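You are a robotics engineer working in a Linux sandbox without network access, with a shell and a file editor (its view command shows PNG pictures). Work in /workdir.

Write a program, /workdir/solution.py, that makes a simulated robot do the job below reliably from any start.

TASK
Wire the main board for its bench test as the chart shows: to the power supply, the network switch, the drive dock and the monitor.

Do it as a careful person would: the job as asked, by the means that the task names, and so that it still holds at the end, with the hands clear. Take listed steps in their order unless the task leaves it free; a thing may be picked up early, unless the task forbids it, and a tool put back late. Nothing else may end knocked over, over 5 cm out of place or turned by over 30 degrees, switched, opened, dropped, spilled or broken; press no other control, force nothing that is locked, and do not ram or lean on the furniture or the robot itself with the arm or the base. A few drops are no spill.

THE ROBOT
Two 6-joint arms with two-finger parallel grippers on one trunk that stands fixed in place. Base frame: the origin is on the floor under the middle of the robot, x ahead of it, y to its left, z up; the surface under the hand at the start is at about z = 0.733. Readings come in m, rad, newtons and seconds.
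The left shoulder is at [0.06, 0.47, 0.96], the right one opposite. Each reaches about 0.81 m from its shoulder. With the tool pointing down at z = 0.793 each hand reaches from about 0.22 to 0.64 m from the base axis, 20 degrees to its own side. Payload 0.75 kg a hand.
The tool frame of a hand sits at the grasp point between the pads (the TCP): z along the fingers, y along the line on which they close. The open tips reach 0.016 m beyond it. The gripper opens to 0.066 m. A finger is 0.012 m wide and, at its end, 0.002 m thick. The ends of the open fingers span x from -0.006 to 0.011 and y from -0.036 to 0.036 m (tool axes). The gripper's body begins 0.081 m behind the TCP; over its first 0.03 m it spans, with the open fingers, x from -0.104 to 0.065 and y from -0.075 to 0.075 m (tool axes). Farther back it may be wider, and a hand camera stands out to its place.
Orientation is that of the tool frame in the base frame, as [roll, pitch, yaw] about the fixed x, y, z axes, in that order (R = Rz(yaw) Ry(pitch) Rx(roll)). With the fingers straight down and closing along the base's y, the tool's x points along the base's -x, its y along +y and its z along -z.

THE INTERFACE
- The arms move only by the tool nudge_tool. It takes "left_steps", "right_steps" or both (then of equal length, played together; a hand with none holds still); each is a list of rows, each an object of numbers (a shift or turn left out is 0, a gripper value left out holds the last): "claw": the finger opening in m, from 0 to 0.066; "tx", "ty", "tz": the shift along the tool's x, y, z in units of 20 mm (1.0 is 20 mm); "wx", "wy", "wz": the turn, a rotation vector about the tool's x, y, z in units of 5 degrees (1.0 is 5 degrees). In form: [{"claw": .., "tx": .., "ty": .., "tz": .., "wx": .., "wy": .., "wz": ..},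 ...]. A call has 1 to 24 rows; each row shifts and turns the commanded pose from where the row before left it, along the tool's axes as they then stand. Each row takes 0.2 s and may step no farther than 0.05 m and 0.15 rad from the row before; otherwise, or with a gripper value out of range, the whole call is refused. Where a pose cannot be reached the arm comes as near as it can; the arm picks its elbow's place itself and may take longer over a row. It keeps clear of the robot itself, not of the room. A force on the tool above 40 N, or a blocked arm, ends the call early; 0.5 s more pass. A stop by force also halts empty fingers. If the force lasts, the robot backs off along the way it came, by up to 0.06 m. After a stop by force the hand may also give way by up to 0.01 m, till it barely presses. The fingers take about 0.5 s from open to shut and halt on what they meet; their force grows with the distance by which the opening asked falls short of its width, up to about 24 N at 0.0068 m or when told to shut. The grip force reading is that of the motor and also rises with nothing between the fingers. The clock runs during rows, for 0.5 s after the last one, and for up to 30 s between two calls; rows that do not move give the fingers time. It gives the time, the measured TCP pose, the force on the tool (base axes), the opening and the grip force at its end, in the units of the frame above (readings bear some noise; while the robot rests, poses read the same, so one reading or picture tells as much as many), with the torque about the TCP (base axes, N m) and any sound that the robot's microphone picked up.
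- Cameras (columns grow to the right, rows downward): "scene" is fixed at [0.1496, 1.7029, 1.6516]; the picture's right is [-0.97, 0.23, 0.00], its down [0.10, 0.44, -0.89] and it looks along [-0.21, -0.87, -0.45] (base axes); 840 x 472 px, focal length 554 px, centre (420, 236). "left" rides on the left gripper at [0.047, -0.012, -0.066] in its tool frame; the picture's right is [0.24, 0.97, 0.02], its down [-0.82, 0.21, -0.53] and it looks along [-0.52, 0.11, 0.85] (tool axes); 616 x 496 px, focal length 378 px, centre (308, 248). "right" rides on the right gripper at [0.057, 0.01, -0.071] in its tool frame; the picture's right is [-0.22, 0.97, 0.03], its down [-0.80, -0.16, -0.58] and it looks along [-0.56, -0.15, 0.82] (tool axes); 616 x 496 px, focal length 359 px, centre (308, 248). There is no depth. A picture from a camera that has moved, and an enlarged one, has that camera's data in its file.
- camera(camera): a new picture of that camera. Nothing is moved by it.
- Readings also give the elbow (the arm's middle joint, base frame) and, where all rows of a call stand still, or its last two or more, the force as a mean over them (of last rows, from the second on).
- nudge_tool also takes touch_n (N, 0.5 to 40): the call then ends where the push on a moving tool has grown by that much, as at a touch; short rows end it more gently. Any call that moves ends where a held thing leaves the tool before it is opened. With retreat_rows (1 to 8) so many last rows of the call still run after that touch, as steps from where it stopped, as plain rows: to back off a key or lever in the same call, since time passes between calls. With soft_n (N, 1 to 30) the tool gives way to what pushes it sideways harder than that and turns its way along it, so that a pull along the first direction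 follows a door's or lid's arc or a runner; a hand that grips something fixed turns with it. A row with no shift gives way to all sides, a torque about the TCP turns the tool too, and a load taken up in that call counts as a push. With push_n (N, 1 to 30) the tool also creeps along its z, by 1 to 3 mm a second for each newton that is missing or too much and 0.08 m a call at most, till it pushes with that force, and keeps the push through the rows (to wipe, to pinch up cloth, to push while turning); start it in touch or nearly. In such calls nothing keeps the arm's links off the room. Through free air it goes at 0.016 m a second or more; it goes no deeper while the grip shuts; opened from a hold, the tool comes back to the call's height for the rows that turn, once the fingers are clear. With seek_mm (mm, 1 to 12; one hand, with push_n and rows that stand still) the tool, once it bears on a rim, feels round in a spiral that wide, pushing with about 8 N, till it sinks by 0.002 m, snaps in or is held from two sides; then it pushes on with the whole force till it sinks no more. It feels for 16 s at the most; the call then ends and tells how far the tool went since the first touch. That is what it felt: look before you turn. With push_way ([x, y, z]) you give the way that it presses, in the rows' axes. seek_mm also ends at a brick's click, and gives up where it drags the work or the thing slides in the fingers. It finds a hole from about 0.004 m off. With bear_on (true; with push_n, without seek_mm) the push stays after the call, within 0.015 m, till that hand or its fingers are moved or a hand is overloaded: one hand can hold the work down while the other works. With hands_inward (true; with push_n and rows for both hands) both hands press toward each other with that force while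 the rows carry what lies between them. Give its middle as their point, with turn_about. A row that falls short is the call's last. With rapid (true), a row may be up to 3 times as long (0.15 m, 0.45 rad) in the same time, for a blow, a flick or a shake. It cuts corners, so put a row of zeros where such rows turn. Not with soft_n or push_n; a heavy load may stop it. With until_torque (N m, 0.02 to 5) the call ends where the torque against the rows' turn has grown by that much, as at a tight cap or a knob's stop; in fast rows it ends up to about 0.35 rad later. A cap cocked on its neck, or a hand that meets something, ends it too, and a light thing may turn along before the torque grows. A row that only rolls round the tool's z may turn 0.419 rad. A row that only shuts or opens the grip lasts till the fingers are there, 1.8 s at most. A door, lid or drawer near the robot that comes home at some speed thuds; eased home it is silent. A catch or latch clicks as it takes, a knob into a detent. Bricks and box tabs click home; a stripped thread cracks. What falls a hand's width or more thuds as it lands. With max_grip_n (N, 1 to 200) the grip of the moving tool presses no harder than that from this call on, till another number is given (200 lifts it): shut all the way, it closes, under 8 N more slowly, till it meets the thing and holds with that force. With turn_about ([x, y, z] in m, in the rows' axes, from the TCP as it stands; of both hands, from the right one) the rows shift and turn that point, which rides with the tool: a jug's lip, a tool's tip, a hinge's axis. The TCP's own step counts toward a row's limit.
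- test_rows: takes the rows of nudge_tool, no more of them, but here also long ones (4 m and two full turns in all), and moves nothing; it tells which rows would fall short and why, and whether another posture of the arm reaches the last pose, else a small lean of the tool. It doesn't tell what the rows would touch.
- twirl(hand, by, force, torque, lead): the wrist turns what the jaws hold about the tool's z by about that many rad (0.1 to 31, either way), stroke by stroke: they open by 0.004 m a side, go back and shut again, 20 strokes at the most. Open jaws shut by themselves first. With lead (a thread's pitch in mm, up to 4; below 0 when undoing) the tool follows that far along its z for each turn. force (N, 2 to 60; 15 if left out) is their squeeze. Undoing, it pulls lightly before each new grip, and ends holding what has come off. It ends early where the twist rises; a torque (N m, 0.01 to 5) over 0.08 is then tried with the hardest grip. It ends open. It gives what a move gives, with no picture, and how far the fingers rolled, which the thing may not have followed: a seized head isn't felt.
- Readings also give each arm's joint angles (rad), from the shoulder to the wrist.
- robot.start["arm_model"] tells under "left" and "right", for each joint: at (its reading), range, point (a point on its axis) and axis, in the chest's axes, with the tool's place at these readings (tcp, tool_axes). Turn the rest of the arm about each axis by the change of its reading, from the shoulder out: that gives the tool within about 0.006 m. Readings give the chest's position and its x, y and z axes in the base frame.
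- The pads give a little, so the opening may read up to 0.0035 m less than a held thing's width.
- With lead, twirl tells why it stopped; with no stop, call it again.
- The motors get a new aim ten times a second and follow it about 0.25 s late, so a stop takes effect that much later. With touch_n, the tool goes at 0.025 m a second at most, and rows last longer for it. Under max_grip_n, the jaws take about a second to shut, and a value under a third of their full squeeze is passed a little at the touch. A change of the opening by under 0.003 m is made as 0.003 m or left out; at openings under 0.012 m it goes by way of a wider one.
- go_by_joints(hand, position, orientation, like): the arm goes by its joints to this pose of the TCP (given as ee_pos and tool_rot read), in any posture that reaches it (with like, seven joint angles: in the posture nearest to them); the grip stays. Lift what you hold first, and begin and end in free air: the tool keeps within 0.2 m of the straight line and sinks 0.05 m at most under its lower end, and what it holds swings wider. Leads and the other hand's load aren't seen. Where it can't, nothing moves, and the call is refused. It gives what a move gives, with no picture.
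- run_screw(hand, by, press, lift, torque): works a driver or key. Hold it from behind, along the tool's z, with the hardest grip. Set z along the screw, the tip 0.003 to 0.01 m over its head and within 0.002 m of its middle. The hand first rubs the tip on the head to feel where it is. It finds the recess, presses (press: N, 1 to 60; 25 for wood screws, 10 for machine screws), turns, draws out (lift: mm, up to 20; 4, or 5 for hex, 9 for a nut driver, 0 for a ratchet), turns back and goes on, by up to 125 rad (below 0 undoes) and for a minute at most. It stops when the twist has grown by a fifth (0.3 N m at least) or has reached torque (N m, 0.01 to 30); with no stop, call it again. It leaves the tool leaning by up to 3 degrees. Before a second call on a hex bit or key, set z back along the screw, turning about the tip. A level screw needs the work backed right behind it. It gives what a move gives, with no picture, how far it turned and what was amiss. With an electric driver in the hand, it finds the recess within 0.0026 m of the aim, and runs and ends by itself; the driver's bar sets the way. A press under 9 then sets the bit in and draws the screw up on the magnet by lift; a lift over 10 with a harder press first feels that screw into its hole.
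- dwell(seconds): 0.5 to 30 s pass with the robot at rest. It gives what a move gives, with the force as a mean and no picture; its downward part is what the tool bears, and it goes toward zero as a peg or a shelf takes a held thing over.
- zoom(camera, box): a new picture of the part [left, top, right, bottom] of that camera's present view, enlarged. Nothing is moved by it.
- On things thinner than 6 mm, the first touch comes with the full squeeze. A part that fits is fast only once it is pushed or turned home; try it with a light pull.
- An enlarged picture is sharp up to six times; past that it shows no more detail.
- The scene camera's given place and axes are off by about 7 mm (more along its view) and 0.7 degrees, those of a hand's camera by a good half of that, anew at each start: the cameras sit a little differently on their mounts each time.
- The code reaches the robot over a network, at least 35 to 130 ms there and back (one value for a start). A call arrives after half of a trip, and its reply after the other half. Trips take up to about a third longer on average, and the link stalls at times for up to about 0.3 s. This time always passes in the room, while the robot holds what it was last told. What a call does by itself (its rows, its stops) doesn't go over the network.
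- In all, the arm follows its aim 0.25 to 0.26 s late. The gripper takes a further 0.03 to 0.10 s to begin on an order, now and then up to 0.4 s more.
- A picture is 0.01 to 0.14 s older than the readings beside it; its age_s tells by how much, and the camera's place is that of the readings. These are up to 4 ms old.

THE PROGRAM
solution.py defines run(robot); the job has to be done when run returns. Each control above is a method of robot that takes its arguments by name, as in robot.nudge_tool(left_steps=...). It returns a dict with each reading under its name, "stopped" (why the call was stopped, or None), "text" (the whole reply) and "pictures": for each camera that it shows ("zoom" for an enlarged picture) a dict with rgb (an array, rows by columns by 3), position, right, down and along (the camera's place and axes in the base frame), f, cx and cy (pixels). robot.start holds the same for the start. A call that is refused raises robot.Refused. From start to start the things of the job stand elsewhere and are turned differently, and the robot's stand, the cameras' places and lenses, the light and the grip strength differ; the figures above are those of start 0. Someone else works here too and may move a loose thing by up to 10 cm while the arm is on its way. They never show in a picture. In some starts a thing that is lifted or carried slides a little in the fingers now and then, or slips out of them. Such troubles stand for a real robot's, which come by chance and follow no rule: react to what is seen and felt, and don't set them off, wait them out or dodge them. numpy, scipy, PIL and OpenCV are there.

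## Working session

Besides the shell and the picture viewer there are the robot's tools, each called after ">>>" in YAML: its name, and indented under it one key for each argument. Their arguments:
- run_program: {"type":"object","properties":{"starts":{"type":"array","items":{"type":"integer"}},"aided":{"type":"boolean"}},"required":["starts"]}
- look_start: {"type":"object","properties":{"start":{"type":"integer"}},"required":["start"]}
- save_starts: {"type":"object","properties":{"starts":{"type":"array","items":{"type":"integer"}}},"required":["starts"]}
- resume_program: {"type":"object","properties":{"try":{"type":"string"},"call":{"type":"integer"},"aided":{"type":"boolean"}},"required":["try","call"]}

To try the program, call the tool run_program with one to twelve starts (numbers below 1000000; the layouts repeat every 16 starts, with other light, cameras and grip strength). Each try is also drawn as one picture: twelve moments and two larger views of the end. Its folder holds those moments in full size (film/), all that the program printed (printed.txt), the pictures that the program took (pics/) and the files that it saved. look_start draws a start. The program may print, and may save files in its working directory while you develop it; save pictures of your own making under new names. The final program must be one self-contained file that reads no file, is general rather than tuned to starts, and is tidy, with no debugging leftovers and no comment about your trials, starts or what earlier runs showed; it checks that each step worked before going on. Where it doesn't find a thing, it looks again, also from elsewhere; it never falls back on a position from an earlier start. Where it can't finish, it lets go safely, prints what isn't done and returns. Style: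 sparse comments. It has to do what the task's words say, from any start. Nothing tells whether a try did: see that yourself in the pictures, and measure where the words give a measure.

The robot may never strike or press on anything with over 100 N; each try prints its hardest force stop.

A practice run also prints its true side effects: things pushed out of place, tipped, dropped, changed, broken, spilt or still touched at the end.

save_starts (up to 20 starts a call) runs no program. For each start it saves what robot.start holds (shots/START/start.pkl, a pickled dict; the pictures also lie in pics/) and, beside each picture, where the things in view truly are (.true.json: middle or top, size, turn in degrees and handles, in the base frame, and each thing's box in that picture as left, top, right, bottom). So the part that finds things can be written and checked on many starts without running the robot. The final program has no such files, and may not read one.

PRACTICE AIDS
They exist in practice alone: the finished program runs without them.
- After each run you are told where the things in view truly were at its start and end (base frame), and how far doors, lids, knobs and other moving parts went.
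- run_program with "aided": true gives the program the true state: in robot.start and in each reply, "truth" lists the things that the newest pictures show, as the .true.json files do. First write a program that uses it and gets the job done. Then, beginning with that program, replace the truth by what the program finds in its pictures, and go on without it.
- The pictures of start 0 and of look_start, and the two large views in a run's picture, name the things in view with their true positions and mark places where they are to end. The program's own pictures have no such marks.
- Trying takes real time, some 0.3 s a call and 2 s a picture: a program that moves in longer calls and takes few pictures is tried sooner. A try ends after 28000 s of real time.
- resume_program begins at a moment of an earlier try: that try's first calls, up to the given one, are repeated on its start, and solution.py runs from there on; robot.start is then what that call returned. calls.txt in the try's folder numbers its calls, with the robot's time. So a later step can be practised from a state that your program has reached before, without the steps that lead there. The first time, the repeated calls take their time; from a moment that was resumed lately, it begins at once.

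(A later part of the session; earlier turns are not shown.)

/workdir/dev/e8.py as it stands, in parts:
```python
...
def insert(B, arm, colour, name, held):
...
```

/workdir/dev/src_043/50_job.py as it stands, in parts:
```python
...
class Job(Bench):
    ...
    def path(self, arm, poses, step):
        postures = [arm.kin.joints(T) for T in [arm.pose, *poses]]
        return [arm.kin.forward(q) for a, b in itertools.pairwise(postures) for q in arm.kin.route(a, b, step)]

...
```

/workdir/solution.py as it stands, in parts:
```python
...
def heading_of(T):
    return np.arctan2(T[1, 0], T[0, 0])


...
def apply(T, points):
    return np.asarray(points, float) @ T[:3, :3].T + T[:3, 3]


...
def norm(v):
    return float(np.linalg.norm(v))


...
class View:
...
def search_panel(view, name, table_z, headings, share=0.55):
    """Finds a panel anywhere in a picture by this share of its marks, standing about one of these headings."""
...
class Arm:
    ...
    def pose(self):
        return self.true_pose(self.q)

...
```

View /workdir/v/a.png

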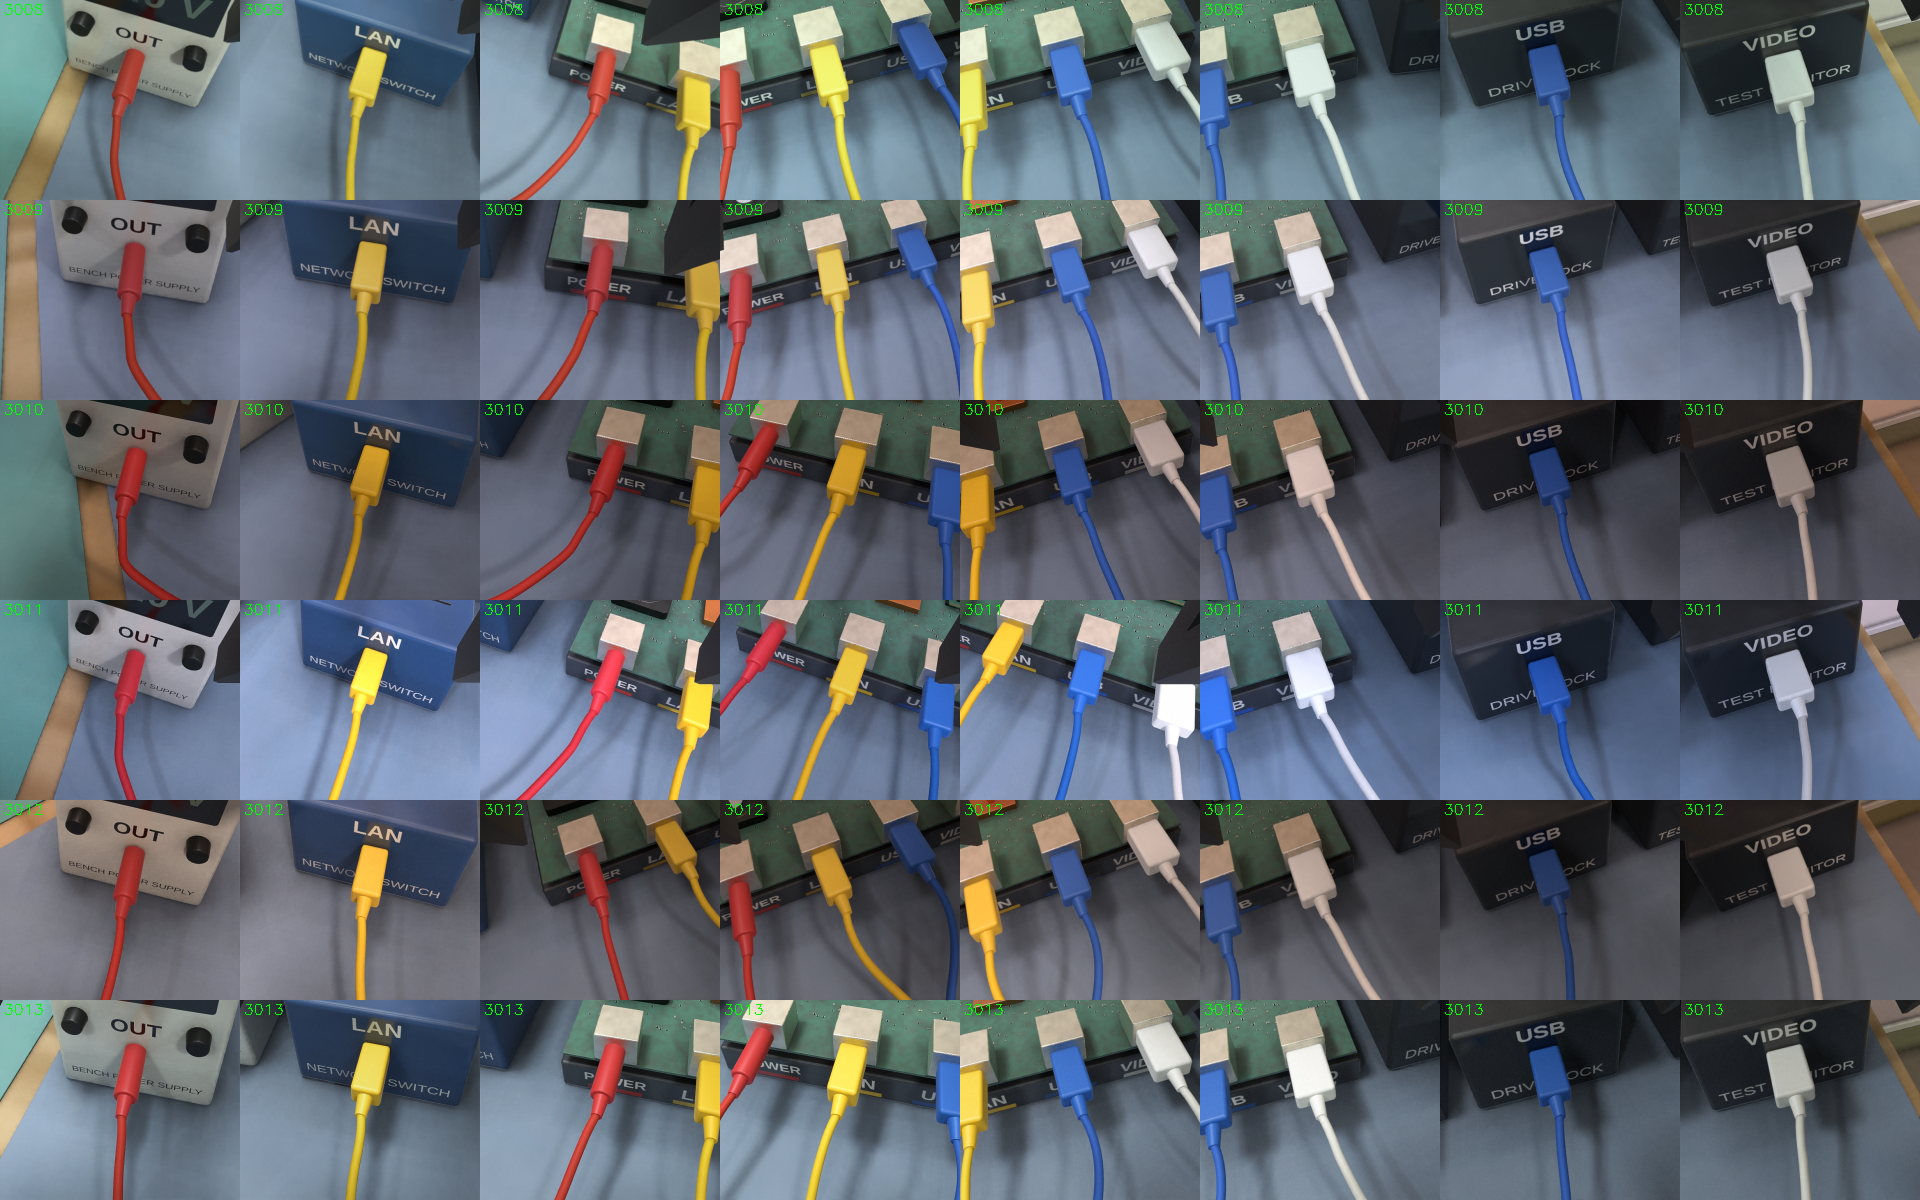

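View /workdir/v/b.png

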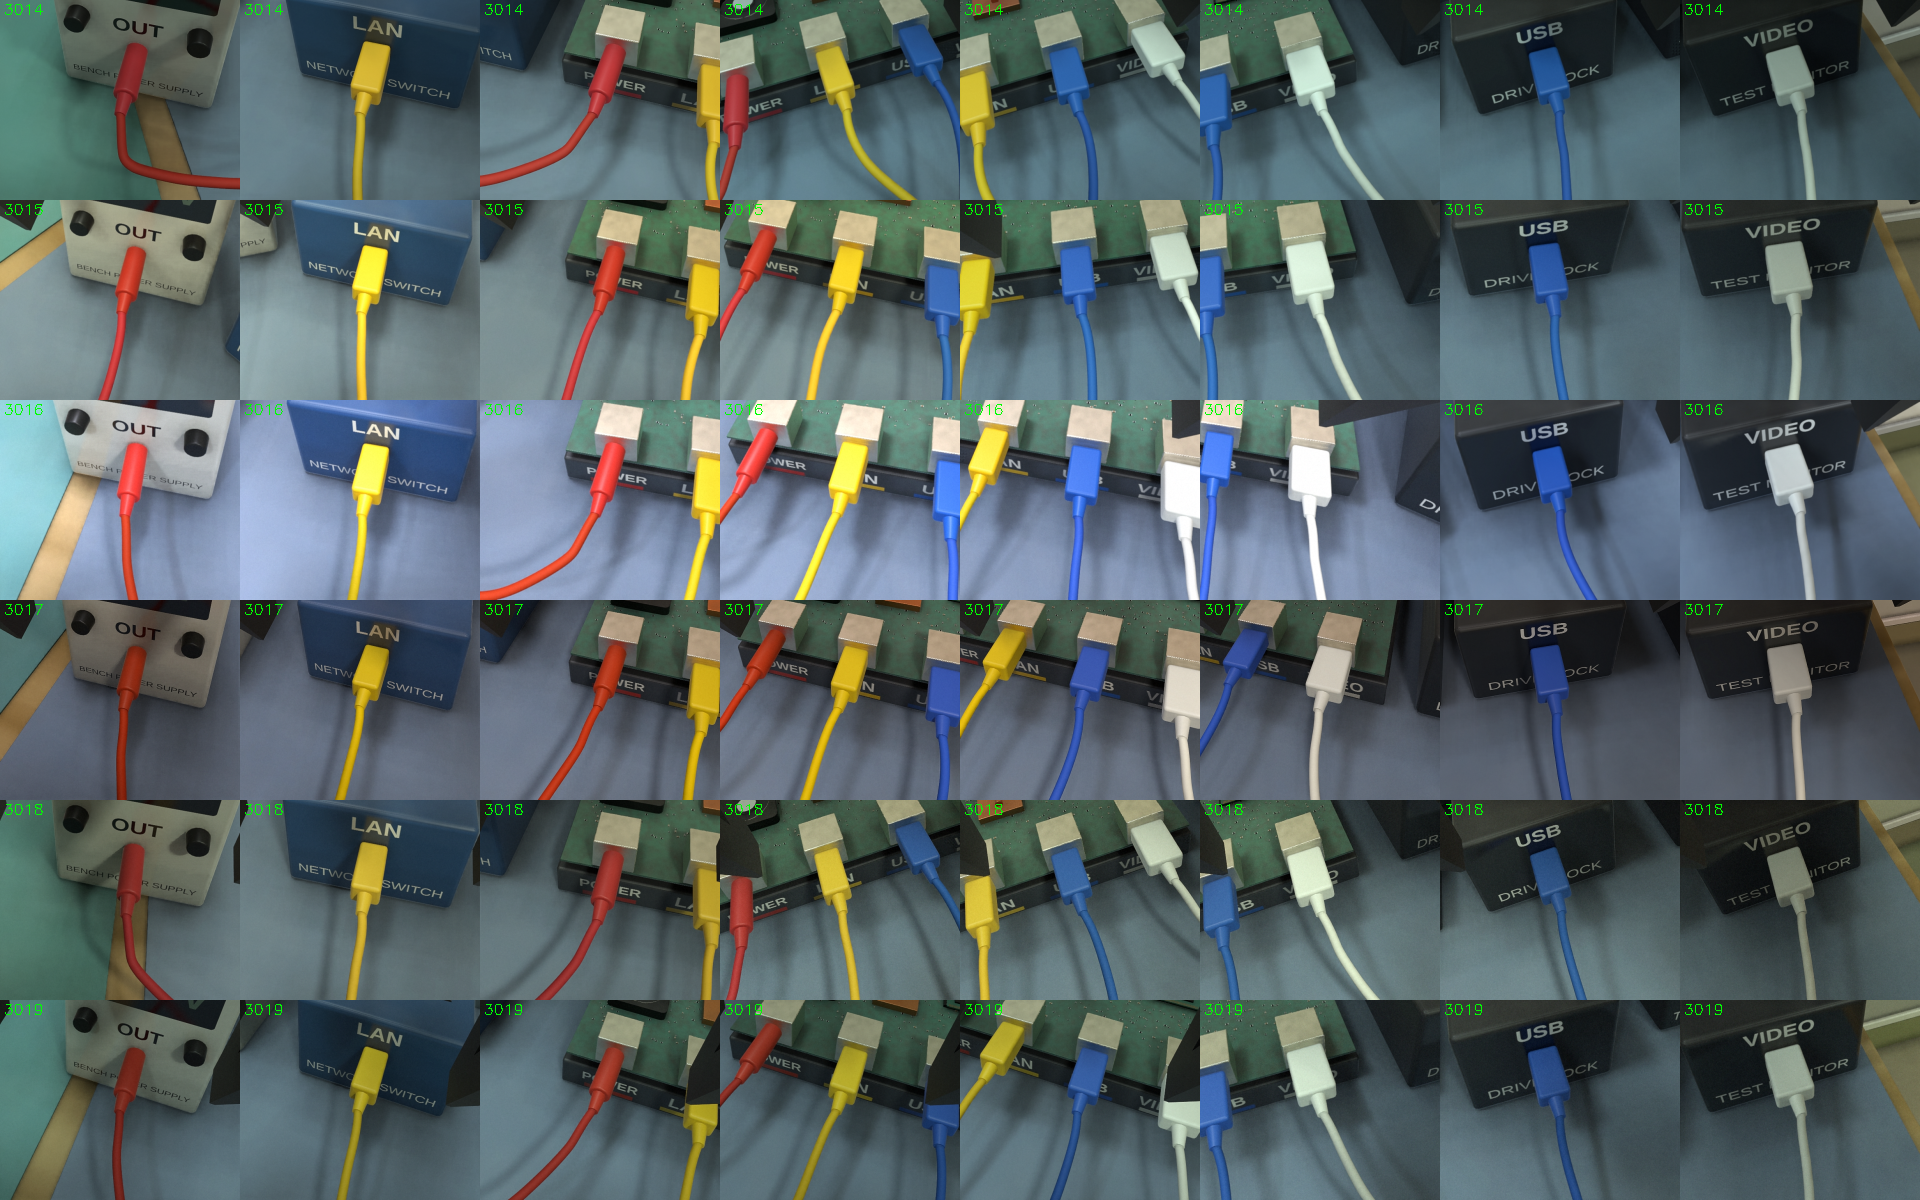

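```bash
cd /workdir && sed -n 20,275p solution.py; cat runs/043_start3008/pics/994_right.json
```

```text
SIDE = {"left": 1, "right": -1}

# Sizes are nominal, in mm; the actual scale is measured. Frames of panels and plugs: x points the way a
# plug goes in, y left, z up. A panel's origin is on its face, at socket height; a plug's at its shoulder.
Lead = namedtuple("Lead", "device board_y body tip hole")
CHART = {
    "red": Lead("supply", 84, (30, 13, 13), 9, (6.4, 6.4)),
    "yellow": Lead("switch", 28, (30, 16, 14), 13, (13.1, 9.1)),
    "blue": Lead("dock", -28, (30, 18, 12), 9, (13.2, 5.6)),
    "white": Lead("monitor", -84, (30, 22, 13), 9, (15.2, 5.6)),
}
SOCKET_Z = 44
LEAD_LENGTH = 410

# size is depth, width, height; each word is y, z, half width.
Panel = namedtuple("Panel", "size words")
PANELS = {
    "supply": Panel((130, 100, 130), [(0, 19.5, 17), (0, -29.5, 45)]),
    "switch": Panel((130, 110, 75), [(0, 19.5, 17), (0, -29.5, 50)]),
    "dock": Panel((130, 100, 75), [(0, 19.5, 17), (0, -29.5, 41)]),
    "monitor": Panel((130, 110, 75), [(0, 19.5, 24), (0, -26, 49)]),
    "board": Panel((130, 240, 56), [(84, -30.5, 22), (28, -30.5, 16), (-28, -30.5, 16), (-84, -30.5, 22)]),
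}
# The devices as boxes on the table: front, back, middle y, half width, height.
SOLIDS = {
    "supply": [(0, 130, 0, 50, 130), (-9, 0, 34, 8, 72), (-9, 0, -34, 8, 72)],
    "switch": [(0, 130, 0, 55, 75)],
    "dock": [(0, 130, 0, 50, 75), (50, 80, 0, 40, 125)],
    "monitor": [(0, 130, 0, 55, 75), (68, 100, 0, 85, 205)],
    "board": [(0, 130, 0, 120, 31), (62, 125, 0, 108, 45)] + [(0, 30, y, 13, 54.5) for y in (84, 28, -28, -84)],
}


# ---------------------------------------------------------------- geometry

def turn(vector):
    return cv2.Rodrigues(np.array(vector, float))[0]


def turn_of(R):
    return Rotation.from_matrix(R[:3, :3]).as_rotvec()


def frame(R=np.eye(3), p=(0, 0, 0)):
    T = np.eye(4)
    T[:3, :3], T[:3, 3] = R, p
    return T


def shift(x=0.0, y=0.0, z=0.0):
    return frame(p=(x, y, z))


def upright(p, heading):
    return frame(turn([0, 0, heading]), p)


def heading_of(T):
    return np.arctan2(T[1, 0], T[0, 0])


def inv(T):
    return frame(T[:3, :3].T, -T[:3, :3].T @ T[:3, 3])


def apply(T, points):
    return np.asarray(points, float) @ T[:3, :3].T + T[:3, 3]


def around(T, xs, ys, zs):
    return apply(T, np.array(list(itertools.product(xs, ys, zs))) * MM)


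def moved(T, d):
    return T @ frame(turn(d[3:]), d[:3])


def offset(A, B):
    """Shift and turn from A to B, in A's axes."""
    D = inv(A) @ B
    return np.r_[D[:3, 3], turn_of(D)]


def scaled(T, s):
    return frame(T[:3, :3], T[:3, 3] * s)


def wrap(angle):
    return (angle + np.pi) % (2 * np.pi) - np.pi


def norm(v):
    return float(np.linalg.norm(v))


# ---------------------------------------------------------------- pictures

class View:
    def __init__(self, picture):
        self.rgb = np.asarray(picture["rgb"], np.float32)
        self.f = picture["f"]
        self.K = np.array([[self.f, 0, picture["cx"] - 0.5], [0, self.f, picture["cy"] - 0.5], [0, 0, 1]])
        axes = np.array([picture["right"], picture["down"], picture["along"]], float).T
        self.pose = frame(Rotation.from_matrix(axes).as_matrix(), picture["position"])
        self.grey = self.rgb.min(axis=2)
        self.arm, self.q, self.opening, self.plugs = None, None, OPEN, {}

    def project(self, T, points):
        c = apply(T, points)
        return c[..., :2] / np.maximum(c[..., 2:], 1e-3) * self.f + self.K[:2, 2]

    def inside(self, uv, margin=0):
        return np.all((uv >= margin) & (uv <= np.array(self.grey.shape[::-1]) - 1 - margin), axis=-1)

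    def jacobian(self, T, points):
        """Pixel motion of the points per shift and turn of T in its own axes."""
        c = apply(T, points)
        by_point = np.zeros((len(c), 2, 3))
        by_point[:, 0, 0] = by_point[:, 1, 1] = self.f / c[:, 2]
        by_point[:, :, 2] = -self.f * c[:, :2] / c[:, 2:] ** 2
        by_shift = by_point @ T[:3, :3]
        return np.concatenate([by_shift, np.cross(points[:, None], by_shift)], axis=2)

    def face_on(self, T, corner, size, step):
        """The plane x = 0 of T as seen from the front; corner is the y, z of its first pixel."""
        H = self.K @ np.c_[-T[:3, 1] * step, -T[:3, 2] * step, apply(T, (0, *corner))]
        shrink = step * self.f / max(T[2, 3], 0.03)
        grey = cv2.GaussianBlur(self.grey, (0, 0), 0.4 * shrink) if shrink > 1.2 else self.grey
        return cv2.warpPerspective(grey, H, size, flags=cv2.INTER_LINEAR | cv2.WARP_INVERSE_MAP,
                                   borderMode=cv2.BORDER_REPLICATE)


def robust_step(J, error, spread, T, prior, slack):
    """One Gauss-Newton step on pixel errors, pulled toward a prior pose that has this slack in mm and degrees."""
    w = 1 / (1 + (error / (2.5 * spread)) ** 2) ** 2 / spread ** 2
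    stiff = 1 / (np.repeat([MM, DEG], 3) * slack) ** 2
    normal = (J.T * w) @ J + np.diag(stiff)
    return moved(T, np.linalg.solve(normal, (J.T * w) @ error + stiff * offset(T, prior)))


def blur(image, sigma):
    return cv2.GaussianBlur(image, (0, 0), sigma)


def vertex(a, b, c):
    return np.clip(0.5 * (a - c) / (a - 2 * b + c - 1e-9), -1, 1)


# ---------------------------------------------------------------- panels

def sockets_of(name):
    return {c: lead.board_y if name == "board" else 0 for c, lead in CHART.items()
            if name in ("board", lead.device)}


@functools.cache
def panel_image(name, step):
    """Drawing of a panel at step mm a pixel, the y, z of its first pixel, and its marks."""
    (_, width, height), words = PANELS[name]
    y0, z0 = width / 2 - 2, height - SOCKET_Z - 2
    y, z = np.meshgrid(np.arange(y0, -y0 - 0.1, -0.25), np.arange(z0, 1.9 - SOCKET_Z, -0.25))
    ground = {"supply": 1.0, "switch": 0.15}.get(name, 0.03)
    image = np.full(y.shape, ground, np.float32)
    lettering = cv2.imdecode(np.frombuffer(base64.b64decode(LETTERING), np.uint8), cv2.IMREAD_GRAYSCALE) > 0
    column = sum(8 * w + 1 for n in list(PANELS)[:list(PANELS).index(name)] for _, _, w in PANELS[n].words)
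    marks = []
    for wy, wz, w in words:
        r, c = round(4 * (z0 - wz - 6)), round(4 * (y0 - wy - w))
        image[r:r + 49, c:c + 8 * w + 1][lettering[:, column:column + 8 * w + 1]] = name != "supply"
        column += 8 * w + 1
        marks += [(v, wz, 5, 6) for v in np.linspace(wy - w + 5, wy + w - 5, round((w - 5) / 2.5) + 1)]
    for colour, sy in sockets_of(name).items():
        w, h = np.divide(CHART[colour].hole, 2)
        d = np.hypot(y - sy, z) - w if colour == "red" else np.maximum(abs(y - sy) - w, abs(z) - h)
        if name == "board":
            image[(abs(y - sy) < 13) & (abs(z) < 10.5)] = 0.6
        for edge, value in ((0.6, 0.75), (0, 0.0)):
            image += np.clip(0.5 + 4 * (edge - d), 0, 1) * (value - image)
        marks.append((sy, 0, w + 2.5, h + 2.5))
    if name == "supply":
        image[(abs(y) < 40.7) & (z > 38) & (z < 76)] = 0.1
    pick = round(step * 4)
    return blur(image, 0.9 * pick)[::pick, ::pick].copy(), (y0, z0), marks


def match_marks(view, name, T, step, reach):
    image, (y0, z0), marks = panel_image(name, step)
    r = round(reach / step)
    size = (image.shape[1] + 2 * r, image.shape[0] + 2 * r)
    seen = blur(view.face_on(T, ((y0 + r * step) * MM, (z0 + r * step) * MM), size, step * MM), 0.8)
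    coarse = T[2, 3] / view.f / (step * MM)
    image = blur(image, 0.7 * coarse) if coarse > 0.7 else image
    points, found = [], []
    for y, z, w, h in marks:
        if not view.inside(view.project(T, np.array([(0, y - w, z - h), (0, y + w, z + h)]) * MM)).all():
            continue
        c0, c1, r0, r1 = (round(v / step) for v in (y0 - y - w, y0 - y + w, z0 - z - h, z0 - z + h))
        score = cv2.matchTemplate(seen[r0:r1 + 2 * r + 1, c0:c1 + 2 * r + 1], image[r0:r1 + 1, c0:c1 + 1],
                                  cv2.TM_CCOEFF_NORMED)
        _, best, _, (c, k) = cv2.minMaxLoc(score)
        if best > 0.75 and 0 < c < 2 * r and 0 < k < 2 * r:
            dy, dz = c - r + vertex(*score[k, c - 1:c + 2]), k - r + vertex(*score[k - 1:k + 2, c])
            points.append((0.27 if z else 0, y, z))
            found.append((0, y - dy * step, z - dz * step))
    return np.reshape(points, (-1, 3)) * MM, np.reshape(found, (-1, 3)) * MM


def fit_panel(view, name, guess, reach=8, slack=(50, 50, 50, 10, 10, 10), least=6):
    """Pose of a panel in the camera (nominal scale) with its matched points and pixels, or None."""
    if guess[2, 3] < 0.04:
        return None
    T = guess
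    fine = 0.25 if T[2, 3] / view.f < 0.45 * MM else 0.5
    for step, span in ((0.5, reach), (0.5, 3), (fine, 1.5)):
        points, found = match_marks(view, name, T, step, span)
        if len(points) < min(least, 5):
            return None
        d = found - points
        allowed = 0.8 * MM + 0.08 * np.linalg.norm(points - points[:, None], axis=2)
        agree = np.linalg.norm(d - d[:, None], axis=2) < allowed
        keep = agree[agree.sum(axis=1).argmax()]
        points, pixels = points[keep], view.project(T, found[keep])
        for spread in np.array([4, 2, 1, 0.5, 0.25, 0.12]) * MM * view.f / T[2, 3]:
            error = (pixels - view.project(T, points)).ravel()
            T = robust_step(view.jacobian(T, points).reshape(-1, 6), error, max(spread * 0.6, 0.25), T, guess, slack)
    good = np.linalg.norm(pixels - view.project(T, points), axis=1) < max(0.7, 0.25 * MM * view.f / T[2, 3])
    return (T, points[good], pixels[good]) if good.sum() >= least else None


def search_panel(view, name, table_z, headings, share=0.55):
    """Finds a panel anywhere in a picture by this share of its marks, standing about one of these headings."""
    step = 1.25
    image, (y0, z0), marks = panel_image(name, step)
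    pattern = image - blur(image, 3)
    camera = view.pose[:3, 3]
    drop = (camera[2] - table_z) / MM - SOCKET_Z
    hits = []
    for heading in headings:
        for distance in 130 * 1.07 ** np.arange(20):
            T = inv(view.pose) @ upright(camera, heading) @ shift(distance * MM, 0, -drop * MM)
            wide, tall = 0.75 * distance, 20 + 0.11 * (distance + drop ** 2 / distance)
            size = (image.shape[1] + round(2 * wide / step), image.shape[0] + round(2 * tall / step))
            seen = view.face_on(T, ((y0 + wide) * MM, (z0 + tall) * MM), size, step * MM)
            seen = blur(np.sqrt(seen), 0.8)
            seen -= blur(seen, 3)
            seen[::2, ::2] += 0.3
            _, best, _, (c, r) = cv2.minMaxLoc(cv2.matchTemplate(seen, pattern, cv2.TM_CCOEFF_NORMED))
            hits.append((best, T @ shift(0, (wide - c * step) * MM, (tall - r * step) * MM)))
    hits.sort(key=lambda hit: -hit[0])
    for _, T in hits[:8]:
        fit = fit_panel(view, name, T)
        fit = fit and fit_panel(view, name, fit[0])
        if fit and len(fit[1]) >= share * len(marks) and any(np.ptp(fit[1][:, 1:], axis=0) > (0.12, 0.02)):
            return fit
    return None

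{"position": [0.4258, -0.0517, 0.9462], "right": [0.1939, 0.981, 0.01], "down": [0.6978, -0.1451, 0.7015], "along": [0.6895, -0.1291, -0.7126], "f": 391.3, "cx": 308.0, "cy": 248.0, "age_s": 0.036}
```

```bash
cd /workdir && sed -n 840,1000p solution.py; sed -n 1444,1610p solution.py
```

```text
# ---------------------------------------------------------------- what stands and lies on the bench

# Viewpoints of the left hand, mirrored for the right: x, y, z, heading, pitch.
SURVEY = [(0.38, 0.46, 0.93, -42, 22), (0.33, 0.36, 0.93, -7, 10), (0.29, 0.24, 0.92, -7, 34),
          (0.33, 0.20, 0.93, -7, 8), (0.37, 0.16, 0.92, 40, 28), (0.33, 0.05, 0.93, -7, 8),
          (0.36, 0.10, 0.90, -40, 28), (0.30, 0.02, 0.90, -7, 36)]
REST = (0.30, 0.42, 0.99, 0, 0)
Sighting = namedtuple("Sighting", "view name pose weight")


def viewpoint(arm, x, y, z, heading, pitch):
    side = SIDE[arm.hand]
    return frame(tool_turn(side * heading * DEG, pitch * DEG), (x, side * y, z))


class Bench:
    def __init__(self, robot):
        self.arms = [Arm(robot, hand) for hand in SIDE]
        self.arms[0].other, self.arms[1].other = self.arms[::-1]
        self.table, self.scale = 0.733, 1.0
        self.panels, self.tips, self.views, self.sightings = {}, {}, [], []
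        self.mat = self.mat_half = None
        self.plugged = set()

    def in_view(self, view, T):
        return scaled(inv(view.pose) @ T, 1 / self.scale)

    def in_room(self, view, T):
        return view.pose @ scaled(T, self.scale)

    def standing(self, T):
        return upright((*T[:2, 3], self.table + SOCKET_Z * MM * self.scale), heading_of(T))

    def socket(self, name, colour):
        return self.panels[name] @ shift(y=sockets_of(name)[colour] * MM * self.scale)

    def faces(self, view, name):
        T = self.in_view(view, self.panels[name])
        return view.inside(view.project(T, (0, 0, 0))) and T[:3, 0] @ T[:3, 3] > 0.5 * norm(T[:3, 3])

    def find_panels(self, views):
        views = sorted(views, key=lambda view: -view.pose[2, 2])
        for swing in (0, 20, -20, 40, -40):
            for view in views:
                for name in set(PANELS) - set(self.panels):
                    ahead = np.arctan2(view.pose[1, 2], view.pose[0, 2])
                    fit = search_panel(view, name, self.table, [ahead + swing * DEG])
                    if fit:
                        self.panels[name] = self.standing(self.in_room(view, fit[0]))

    def sight_panels(self):
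        known = {(s.view, s.name) for s in self.sightings}
        for view, (name, panel) in itertools.product(self.views, self.panels.items()):
            if (view, name) not in known and self.faces(view, name):
                if fit := search_panel(view, name, self.table, [heading_of(panel)]):
                    J = view.jacobian(*fit[:2]).reshape(-1, 6)
                    scatter = np.diag([0.0004 + 0.002 * fit[0][2, 3]] * 3 + [0.003] * 3) ** 2
                    weight = np.linalg.inv(np.linalg.cholesky(0.25 ** 2 * np.linalg.inv(J.T @ J) + scatter))
                    self.sightings.append(Sighting(view, name, fit[0], weight))

    def find_fingers(self, arm, views):
        bright = np.percentile([view.rgb.max(axis=2) for view in views], 80, axis=0).astype(np.float32)
        T, quality = fit_fingers(arm.lens, bright, inv(arm.given_mount), OPEN)
        if quality > 0.6:
            self.tips[arm] = apply(T, FINGERTIP)

    def calibrate(self):
        """Fits the arms' errors, the table's height, the scale and the panels' places to all sightings."""
        names = list(self.panels)
        usual = np.r_[[0.02] * 3, [0.04] * 3, 0.02, [0.005] * 3, [0.007] * 3]

        def misfit(x):
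            self.arms[0].errors, self.arms[1].errors = x[:26].reshape(2, 13) * usual
            self.table, self.scale = x[26:28]
            for name, (px, py, heading) in zip(names, x[28:].reshape(-1, 3)):
                self.panels[name] = self.standing(upright((px, py, 0), heading))
            for view in self.views:
                view.pose = view.arm.true_pose(view.q) @ view.arm.mount
            seen = [s.weight @ offset(s.pose, self.in_view(s.view, self.panels[s.name])) for s in self.sightings]
            seen = [e / (1 + (norm(e) / 5) ** 2) ** 0.4 for e in seen]
            tips = [(apply(arm.mount, tip) - FINGERTIP) / (0.3 * MM) for arm, tip in self.tips.items()]
            return np.concatenate([x[:26], [(self.scale - 1) / 0.1], *tips, *seen])

        places = [(*T[:2, 3], heading_of(T)) for T in self.panels.values()]
        misfit(least_squares(misfit, np.r_[np.zeros(26), self.table, self.scale, np.ravel(places)],
                             x_scale="jac", max_nfev=60, ftol=1e-5).x)

    def survey(self):
        """Looks over the bench, again from elsewhere if a device is missed or none is seen by both hands."""
        for arm in self.arms:
            arm.jump(viewpoint(arm, *REST))
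        for change in ((0, 0, 0, 0, 0), (-0.04, 0.1, 0, 12, 0), (-0.02, 0.05, 0.02, -15, 5)):
            views = []
            for arm in self.arms:
                for spot in SURVEY:
                    arm.move(viewpoint(arm, *np.add(spot, change)), step=0.03)
                    views.append(arm.look())
                self.find_fingers(arm, views[-len(SURVEY):])
                arm.move(viewpoint(arm, *REST), step=0.03)
            self.views += views
            self.find_panels(views)
            for _ in range(2 * bool(self.panels)):
                self.sight_panels()
                self.calibrate()
                self.find_panels(views)
            if len(self.panels) == len(PANELS) < len({(s.view.arm, s.name) for s in self.sightings}):
                break
        return len(self.panels) == len(PANELS)

    def find_mat(self):
        """Finds the mat, along whose back the rail runs, by the bare wood at its sides."""
        x, y = np.arange(0.3, 0.5, 0.004)[:, None], np.arange(-0.7, 0.7, 0.002)
        spots = np.dstack(np.broadcast_arrays(x, y, self.table))
        wood, seen = 0, 1e-3
        for view in self.views:
            uv = view.project(inv(view.pose), spots)
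            rgb = (sample(view.rgb, uv) + 12) / (self.mat_colour(view) + 12)
            lit = view.inside(uv) & (rgb.max(axis=2) > 0.6)
            wood, seen = wood + lit * ramp(rgb[..., 0] / rgb[..., 2], 1.6, 2.4), seen + lit
        outer = [apply(self.panels[name], (0.065, 0, 0)) for name in ("supply", "monitor")]
        options = []
        for slope in np.arange(-0.3, 0.3, 0.01):
            profile = np.mean([np.interp(y + slope * at, y, row) for at, row in zip(x, wood / seen)], axis=0)
            rise = np.convolve(profile, [1] * 6 + [0] + [-1] * 6, "same")
            edges = [side * rise * (abs(y + slope * p[0] - p[1] - 0.05 * side) < 0.09)
                     for side, p in zip((1, -1), outer)]
            options.append((sum(map(max, edges)), np.arctan(slope), *y[np.argmax(edges, axis=1)]))
        _, heading, left, right = max(options)
        self.mat, self.mat_half = upright((0, (left + right) / 2, 0), heading), (left - right) / 2 * np.cos(heading)

    def back_corners(self, name):
        """A device's rear corners in the mat's frame."""
        depth, width, _ = np.array(PANELS[name].size) * self.scale
        return around(inv(self.mat) @ self.panels[name], (depth,), (-width / 2, width / 2), (0,))

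    def rail(self, without=None):
        """About how far back on the mat the rail runs: just behind the rearmost device."""
        return max(self.back_corners(name)[:, 0].max() for name in set(self.panels) - {without}) + 0.008

    def at_rail(self, name):
        """About where a device comes to stand if it is pushed back against the rail."""
        x = self.rail() - PANELS[name].size[0] * MM * self.scale
        return self.mat @ shift(x, self.back_corners(name)[:, 1].mean(), self.panels[name][2, 3])

    def clearance(self, points, without=None):
        """Distance of each point from the nearest device or plugged-in plug; below 0 inside it."""
        gaps = []
        for name in set(self.panels) - {without}:
            x, y, z = np.moveaxis(apply(inv(self.panels[name]), points) / (MM * self.scale), -1, 0)
            boxes = [(*box, 0) for box in SOLIDS[name]]
            boxes += [(-48, 0, middle, CHART[colour].body[1] / 2, SOCKET_Z + 7, SOCKET_Z - 7)
                      for colour, middle in sockets_of(name).items() if (name, colour) in self.plugged]
            for front, back, middle, half, top, bottom in boxes:
                d = np.stack([np.maximum(front - x, x - back), abs(y - middle) - half,
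                              np.maximum(z + SOCKET_Z - top, bottom - SOCKET_Z - z)])
                gaps.append(np.linalg.norm(np.maximum(d, 0), axis=0) + np.minimum(d.max(axis=0), 0))
        return np.min(gaps, axis=0) * MM * self.scale

    def in_sight(self, view, points):
        rays = points + np.linspace(0, 0.8, 25)[:, None, None] * (view.pose[:3, 3] - points)
        return self.clearance(rays).min(axis=0, initial=1) > 0
    # ------------------------------------------------------------ taking and laying down

    def refit_lying(self, arm, colour, plug):
        """The pose of a lying plug from close by, without its roll, which the closing fingers undo."""
        view, s = arm.look(around(plug, (-52, 22), (-22, 22), (0,))), self.scale
        slack = (5, 5, 5, 0.1 if colour == "red" else 6, 5, 8)
        mask = colour_masks(view, self.mat_colour(view))[colour]
        fits = [fit_plug(view, colour, self.in_view(view, plug), slack, s, 4, mask=mask)]
        if fits[0][1] < 0.85:
            camera = scaled(view.pose, 1 / s)
            fits.append(fit_tilted(view, camera, self.table / s, colour, mask, scaled(plug, 1 / s), s))
            fits.append(fit_plug(view, colour, fits[1][0], slack, s, mask=mask))
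        T, quality = best_of(fits)
        if (other := turned_round(view, mask, T)) is not None:
            T, quality = fit_plug(view, colour, other, slack, s, mask=mask)
        found = self.in_room(view, T)
        if quality < 0.45:
            raise Setback("the plug is no longer where it was seen")
        middle, flat = middle_of(found), found[2, 2] > np.cos(4 * DEG)
        above = middle[2] - self.lying(colour, middle, 0)[2, 3] if flat else foot_of(colour, found, s) - self.table
        if above < 0.003 * flat:
            ray = middle - view.pose[:3, 3]
            middle = middle - ray * (above - np.clip(above / 2, -0.0005, 0.0005)) / ray[2]
        pitch = 0 if flat else -np.arcsin(found[2, 0])
        return upright(middle, heading_of(found)) @ frame(turn([0, pitch, 0])) @ shift(15 * MM)

    def covered(self, arm, end, plug):
        """Whether the lead before this one passes over the lying plug, so that the fingers would catch it."""
        view, half = arm.look(around(plug, (-52, 45), (-25, 25), (0,))), CHART[end.colour].body[1] // 2 + 5
        mask = colour_masks(view, self.mat_colour(view))[list(CHART)[rank(end) - 1]]
        above = around(plug, range(-22, 1, 2), range(-half, half + 1, 2), (10, 18, 26))
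        return sample(mask, view.project(inv(view.pose), above)[None]).mean() > 0.05

    def hover(self, grasp, plug):
        arm, T = grasp.arm, raised(plug @ grasp.grip, 0.04)
        self.rest(arm.other)
        arm.claw(grasp.opening)
        tight = ramp(self.gap(arm, T, grasp.opening), 0.015, 0.005)
        self.travel(arm, shift(-0.015 * tight, 0, 0.03) @ T)
        if not arm.move(T) or arm.pose[2, 3] > T[2, 3] + 0.012:
            raise Setback("the hand met something on its way down")

    def close_on(self, grasp, colour, plug):
        arm = grasp.arm
        arm.settle(plug @ grasp.grip, 1.2 * MM, 3)
        if arm.pose[2, 3] - (plug @ grasp.grip)[2, 3] > 0.0045:
            raise Setback("the fingers did not get down beside the plug")
        arm.claw(0)
        across = apply(inv(arm.pose), middle_of(plug)) * (1, 0, 1)
        axis = (arm.pose[:3, :3].T @ plug[:3, 0]) * (1, 0, 1)
        axis /= norm(axis)
        self.carrier = arm
        self.held = frame(np.c_[axis, (0, 1, 0), np.cross(axis, (0, 1, 0))], across) @ shift(15 * MM)
        if not -2.3 < arm.width / MM - CHART[colour].body[1] * self.scale < 0.5:
            raise Setback("the fingers did not close on the plug's sides")

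    def draw_out(self, end, plug, most_crowded=1.0):
        """Draws a plug that is hard to get at into the open, by its lead."""
        view = self.overlook(self.nearer_arm(plug[:3, 3]), apply(plug, (-0.04, 0, 0)),
                             np.clip(heading_of(plug), -0.7, 0.7), 0, 0.24)
        plugs = [T for T in sum(self.loose_plugs([view], end.colour), []) if apart(T, plug) < 0.05]
        plug, options = plugs[0] if plugs else plug, []
        spots = trace_lead(view, colour_masks(view, self.mat_colour(view)), end.colour, plug, self.table + 3 * MM)
        for (spot, crowded), arm, pitch in itertools.product(spots, self.arms, (-10, 5, 20)):
            R, back = tool_turn(heading_of(spot), pitch * DEG), (spot - plug)[:2, 3]
            T = frame(R, spot[:3, 3] - 2.5 * MM * UP - R @ FINGERTIP)
            goal = shift(*back * np.clip(norm(back) - 0.02, 0.05, 0.1) / norm(back), 0.008) @ T
            gap = min(self.gap(arm, pose, 0.026) for pose in (T, raised(T, 0.03), goal))
            cost = arm.strain(T) + arm.strain(goal) + 60 * crowded + 25 * abs(norm(back) - 0.08)
            if gap > 0.004 and cost < np.inf and crowded < most_crowded:
                options.append((cost + self.chance.random(), Grasp(cost, arm, np.eye(4), 0.026, None), T, goal))
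        if not options:
            raise Setback("its lead cannot be taken")
        _, grasp, T, goal = min(options, key=lambda option: option[0])
        arm = grasp.arm
        self.hover(grasp, T)
        arm.settle(T, 1.2 * MM, 2)
        arm.claw(0.002)
        if arm.width < 0.003:  # the lead is off the table, higher up between the fingers
            arm.claw(0)
        try:
            self.loose[end] = shift(*(goal - T)[:2, 3]) @ plug
            self.tow(arm, [raised(T, 0.008), goal], 0.01)
        finally:
            self.let_go(arm)

    def slide_aside(self, end, grasp, plug):
        """Slides a plug out from under a lead without lifting it."""
        arm = grasp.arm
        places = [self.lying(end.colour, apply(plug, (-0.015, side, 0)), heading_of(plug)) for side in (0.04, -0.04)]
        place = min(places, key=lambda T: self.crowding(end, T, self.plugged) + min(arm.strain(T @ grasp.squared), 20))
        arm.settle(raised(plug @ grasp.grip, 0.017), 1.5 * MM)
        self.close_on(grasp, end.colour, plug)
        self.tow(arm, [raised(T, 0.004) @ inv(self.held) for T in (arm.pose @ self.held, place)], 0.01)
        self.lay_down(arm, place)
        self.loose[end] = place

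    def aim_at(self, end, plug, planner):
        """Brings a hand over the plug. Returns the grasp, the place that goes with it and the plug's exact pose."""
        for limit in (10, 10, 25):
            grasp, place = self.choose(end, planner(end, plug))
            self.hover(grasp, plug)
            before, plug = plug, self.refit_lying(grasp.arm, end.colour, plug)
            if apart(before, plug) < 0.012 and norm(offset(before, plug)[3:]) < limit * DEG:
                return grasp, place, plug
        raise Setback("the plug does not lie as it seemed to")

    def pick(self, end, planner):
        """Finds and lifts the plug. Returns the arm and, unless it can be plugged in like this, a place for it."""
        plug = self.find_plug(end)
        self.fumbles[end] += 1
        best = min((grasp.cost for grasp in self.grasps(end.colour, plug)), default=np.inf)
        if best == np.inf or self.fumbles[end] % 3 == int(best > 9):
            self.draw_out(end, plug)
            plug = self.find_plug(end)
        grasp, place, plug = self.aim_at(end, plug, planner)
        for _ in range(2 * any(rank(other) == rank(end) - 1 for other in self.plugged)):
            if not self.covered(grasp.arm, end, plug):
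                break
            try:
                self.draw_out(end, plug, most_crowded=0.03)
            except Setback:
                grasp, _, plug = self.aim_at(end, plug, planner)
                self.slide_aside(end, grasp, plug)
            grasp, place, plug = self.aim_at(end, self.find_plug(end), planner)
        arm = grasp.arm
        for _ in range(3):
            arm.settle(raised(plug @ grasp.grip, 0.017), 1.5 * MM)
            before, plug = plug, self.refit_lying(arm, end.colour, plug)
            if before[:3, 0] @ plug[:3, 0] < 0.5:
                raise Setback("the plug does not lie as it seemed to")
            if apart(before, plug) < 0.003:
                break
        self.close_on(grasp, end.colour, plug)
        arm.move(raised(arm.pose, 0.03), step=0.01)
        self.measure_held(arm.look(around(arm.pose @ self.held, (-45, 10), (-15, 15), (0,))), end.colour)
        self.fumbles[end] = 0
        return arm, place

    def take_in_socket(self, end):
        plug = levelled(self.socket(*end)) @ self.ajar[end]
        grasp, _ = self.choose(end, self.plans_to_plug(end, plug))
        self.hover(grasp, plug)
        self.measure_panel(grasp.arm.look(), end.name)
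        self.close_on(grasp, end.colour, levelled(self.socket(*end)) @ self.ajar[end])
        self.measure_held(self.close_up(grasp.arm, end), end.colour)
        return grasp.arm

    def carry(self, arm, goal):
        """Brings the held plug over a pose, above the leads that are already plugged in."""
        height = self.table + 0.078
        plug = arm.pose @ self.held
        if plug[2, 3] < height - 0.01:
            self.travel(arm, raised(plug, height - plug[2, 3]) @ shift(-0.015) @ inv(self.held))
        self.travel(arm, raised(goal, max(0, height - goal[2, 3])) @ inv(self.held))

    def lay_down(self, arm, place):
        arm.move(raised(place, 0.012) @ inv(self.held), step=0.012, free=False)
        arm.settle(place @ inv(self.held), 1.5 * MM, 2)
        self.let_go(arm, 0.028 if self.gap(arm, arm.pose, arm.width + 0.028) > 0.002 else 0.011)

    def let_go(self, arm, play=0.011):
        arm.claw(min(OPEN, arm.width + play))
        self.carrier = None
        clear = raised(arm.pose @ shift(z=-0.012), 0.015)
        arm.move(clear, raised(clear @ shift(z=-0.02), max(0.02, self.table + 0.07 - clear[2, 3])), step=0.01)
```

```bash
cd /workdir && cat > dev/moved.py <<'E'
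# start vs end pose of each device, from the program's own pictures (raw camera data)
import sys,glob,json,numpy as np
sys.path.insert(0,'.')
from PIL import Image
import solution as S
from multiprocessing import Pool
def view(f):
    d=json.load(open(f[:-4]+'.json')); d['rgb']=np.array(Image.open(f).convert('RGB')); return S.View(d)
def one(s):
    F=[f for n,f in sorted((int(f.split('/')[-1].split('_')[0]),f) for f in glob.glob(f'runs/{sys.argv[1]}_start{s}/pics/*.png')) if n>0 and 'zoom' not in f and 'scene' not in f]
    out=[]
    for name,hand in (('supply','left'),('switch','left'),('board','left'),('dock','right')):
        r=[]
        for G,share in ((F[:16],.55),(F[-10:],.4)):
            P=[]
            for f in G:
                if hand not in f: continue
                v=view(f); a=np.arctan2(v.pose[1,2],v.pose[0,2])
                for sw in (0,25,-25):
                    fit=S.search_panel(v,name,0.735,[a+sw*S.DEG],share)
                    if fit:
                        T=v.pose@fit[0]; P.append([*S.apply(T,(0.065,0,0))[:2],S.heading_of(T)/S.DEG]); break
            r.append(np.median(P,axis=0) if P else np.full(3,np.nan))
        out.append(f'{name} {np.linalg.norm((r[1]-r[0])[:2])*100:.1f}cm {r[1][2]-r[0][2]:+.0f}deg (start {r[0][2]-90:.0f})')
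    return s+' '+' | '.join(out)
if __name__=='__main__':
    for l in Pool(2).imap(one,sys.argv[2:]): print(l,flush=True)
E
timeout 560 python3 dev/moved.py 043 $(seq 3008 3019); grep -n "note(\|#D" src/50_job.py | cut -c1-170
```

```text
3008 supply nancm +nandeg (start -95) | switch nancm +nandeg (start -89) | board nancm +nandeg (start -87) | dock 1.9cm -9deg (start -87)
3009 supply 0.7cm +13deg (start -132) | switch 2.3cm +11deg (start -107) | board nancm +nandeg (start -100) | dock 0.3cm +0deg (start -97)
3010 supply 2.1cm +11deg (start -122) | switch 3.5cm +2deg (start -86) | board nancm +nandeg (start -86) | dock 0.2cm -0deg (start -90)
3011 supply 2.3cm +1deg (start -91) | switch 0.5cm +1deg (start -86) | board nancm +nandeg (start -81) | dock 2.8cm -1deg (start -89)
3012 supply nancm +nandeg (start -34) | switch 1.7cm -4deg (start -83) | board nancm +nandeg (start -86) | dock 1.1cm +1deg (start -94)
3013 supply 1.2cm -5deg (start -75) | switch 0.9cm +0deg (start -85) | board nancm +nandeg (start -79) | dock 0.9cm -3deg (start -80)
3014 supply nancm +nandeg (start -124) | switch 2.2cm +3deg (start -98) | board nancm +nandeg (start -102) | dock 2.7cm +2deg (start -99)
3015 supply 1.3cm -1deg (start -64) | switch 1.7cm -10deg (start -83) | board nancm +nandeg (start -97) | dock nancm +nandeg (start -93)
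3016 supply nancm +nandeg (start -80) | switch 1.4cm -7deg (start -72) | board nancm +nandeg (start -77) | dock 0.7cm +1deg (start -85)
3017 supply 3.5cm -5deg (start -71) | switch 4.6cm +0deg (start -84) | board nancm +nandeg (start nan) | dock 2.7cm -2deg (start -84)
3018 supply 1.3cm -17deg (start -80) | switch 2.5cm +20deg (start -112) | board nancm +nandeg (start -99) | dock 1.0cm +1deg (start -94)
3019 supply 2.1cm -0deg (start -84) | switch 0.8cm +8deg (start -92) | board nancm +nandeg (start -85) | dock 2.0cm +3deg (start -92)
96:        if height:  #D
97:            note("travel", arm.hand, height, back, best[0] / MM)  #D
109:            if norm((T - arm.pose)[:2, 3]) > 0.003:  #D
110:                note("  tow", (T - arm.pose)[:3, 3] / MM, (T - start)[:3, 3] / MM)  #D
195:                note("found again", name, mmdeg(offset(last, self.panels[name])))  #D
205:        note("  panel", len(fit[1]), mmdeg(offset(self.standing(self.panels[name]), self.in_room(view, fit[0]))))  #D
219:        self.marks = len(fit[1]) if fit else 0  #D
233:        self.quality = quality  #D
238:        note("  in hand", self.quality, held is None or mmdeg(offset(self.held, held)))  #D
412:        note("plan", grasp.arm.hand, "cost", cost, "pitch", np.arccos(-grasp.grip[2, 2]) / DEG,  #D
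413:             "open", grasp.opening / MM, "place " + xyh(place) if place is not None else "")  #D
432:        note("  lying", quality, mmdeg(offset(plug, found)))  #D
448:        note("  covered", sample(mask, view.project(inv(view.pose), above)[None]).mean())  #D
463:        note("  down", mmdeg(offset(plug, arm.pose @ inv(grasp.grip))))  #D
472:        note("  width", arm.width / MM - CHART[colour].body[1] * self.scale)  #D
495:        note("draw out", arm.hand, grasp.cost, xyh(plug), T[:3, 3] / MM, goal[:3, 3] / MM)  #D
499:        note("  cord", arm.width / MM, (arm.pose - T)[:3, 3] / MM)  #D
513:        note("slide aside", xyh(plug), xyh(place))  #D
618:                note("hold", cost, apply(inv(self.panels[name]) @ T, FINGERTIP) / MM, arm.posture(T))  #D
635:        note("  pressing", force, more, mmdeg(offset(T, arm.pose)), arm.force)  #D
648:            note("  brace", (arm.pose - T)[:3, 3] / MM, arm.force)  #D
681:            note("  lookout", mmdeg(self.seat(arm, end))[:3], len(self.marks_in_sight(arm, end, arm.pose @ self.held, inv(self.held))))  #D
703:        note("  grip gap", self.gap(arm, poses[0], arm.width) / MM)  #D
724:                    note("  moved in hand", self.quality, now is None or mmdeg(offset(self.held, now)))  #D
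727:            note("  line", self.quality, self.marks, mmdeg(miss))  #D
751:        note("  %s %.0f" % ("f" if way @ aim[:3, 0] > 0.99 else "pull", force @ way + (more or 0)),  #D
752:             (aim[:3, :3].T @ arm.force).round().astype(int), self.quality, self.marks,  #D
753:             mmdeg(self.seat(arm, end))[[0, 1, 2, 4, 5]],  #D
754:             "dev", mmdeg(offset(self.homes[end.name], self.panels[end.name]))[[0, 1, 5]],  #D
755:             "slip", slip / MM, "side", force @ aim[:3, 1])  #D
825:                note("  ! hold lost")  #D
911:            note("  spin", np.arctan2(self.held[1, 2], self.held[1, 1]) / DEG)  #D
972:        note("=====", "clear" if clearing else "", *end)  #D
992:            note("SETBACK", traceback.format_exc().splitlines()[-1].split(": ", 1)[-1])  #D
999:            note("===== fetch", *handle)  #D
1026:            note("inspect", *end, quality, mmdeg(offset(socket, self.in_room(view, T))))  #D
1081:    note("PLUGGED", len(job.plugged), dict(job.tries).values())  #D
```

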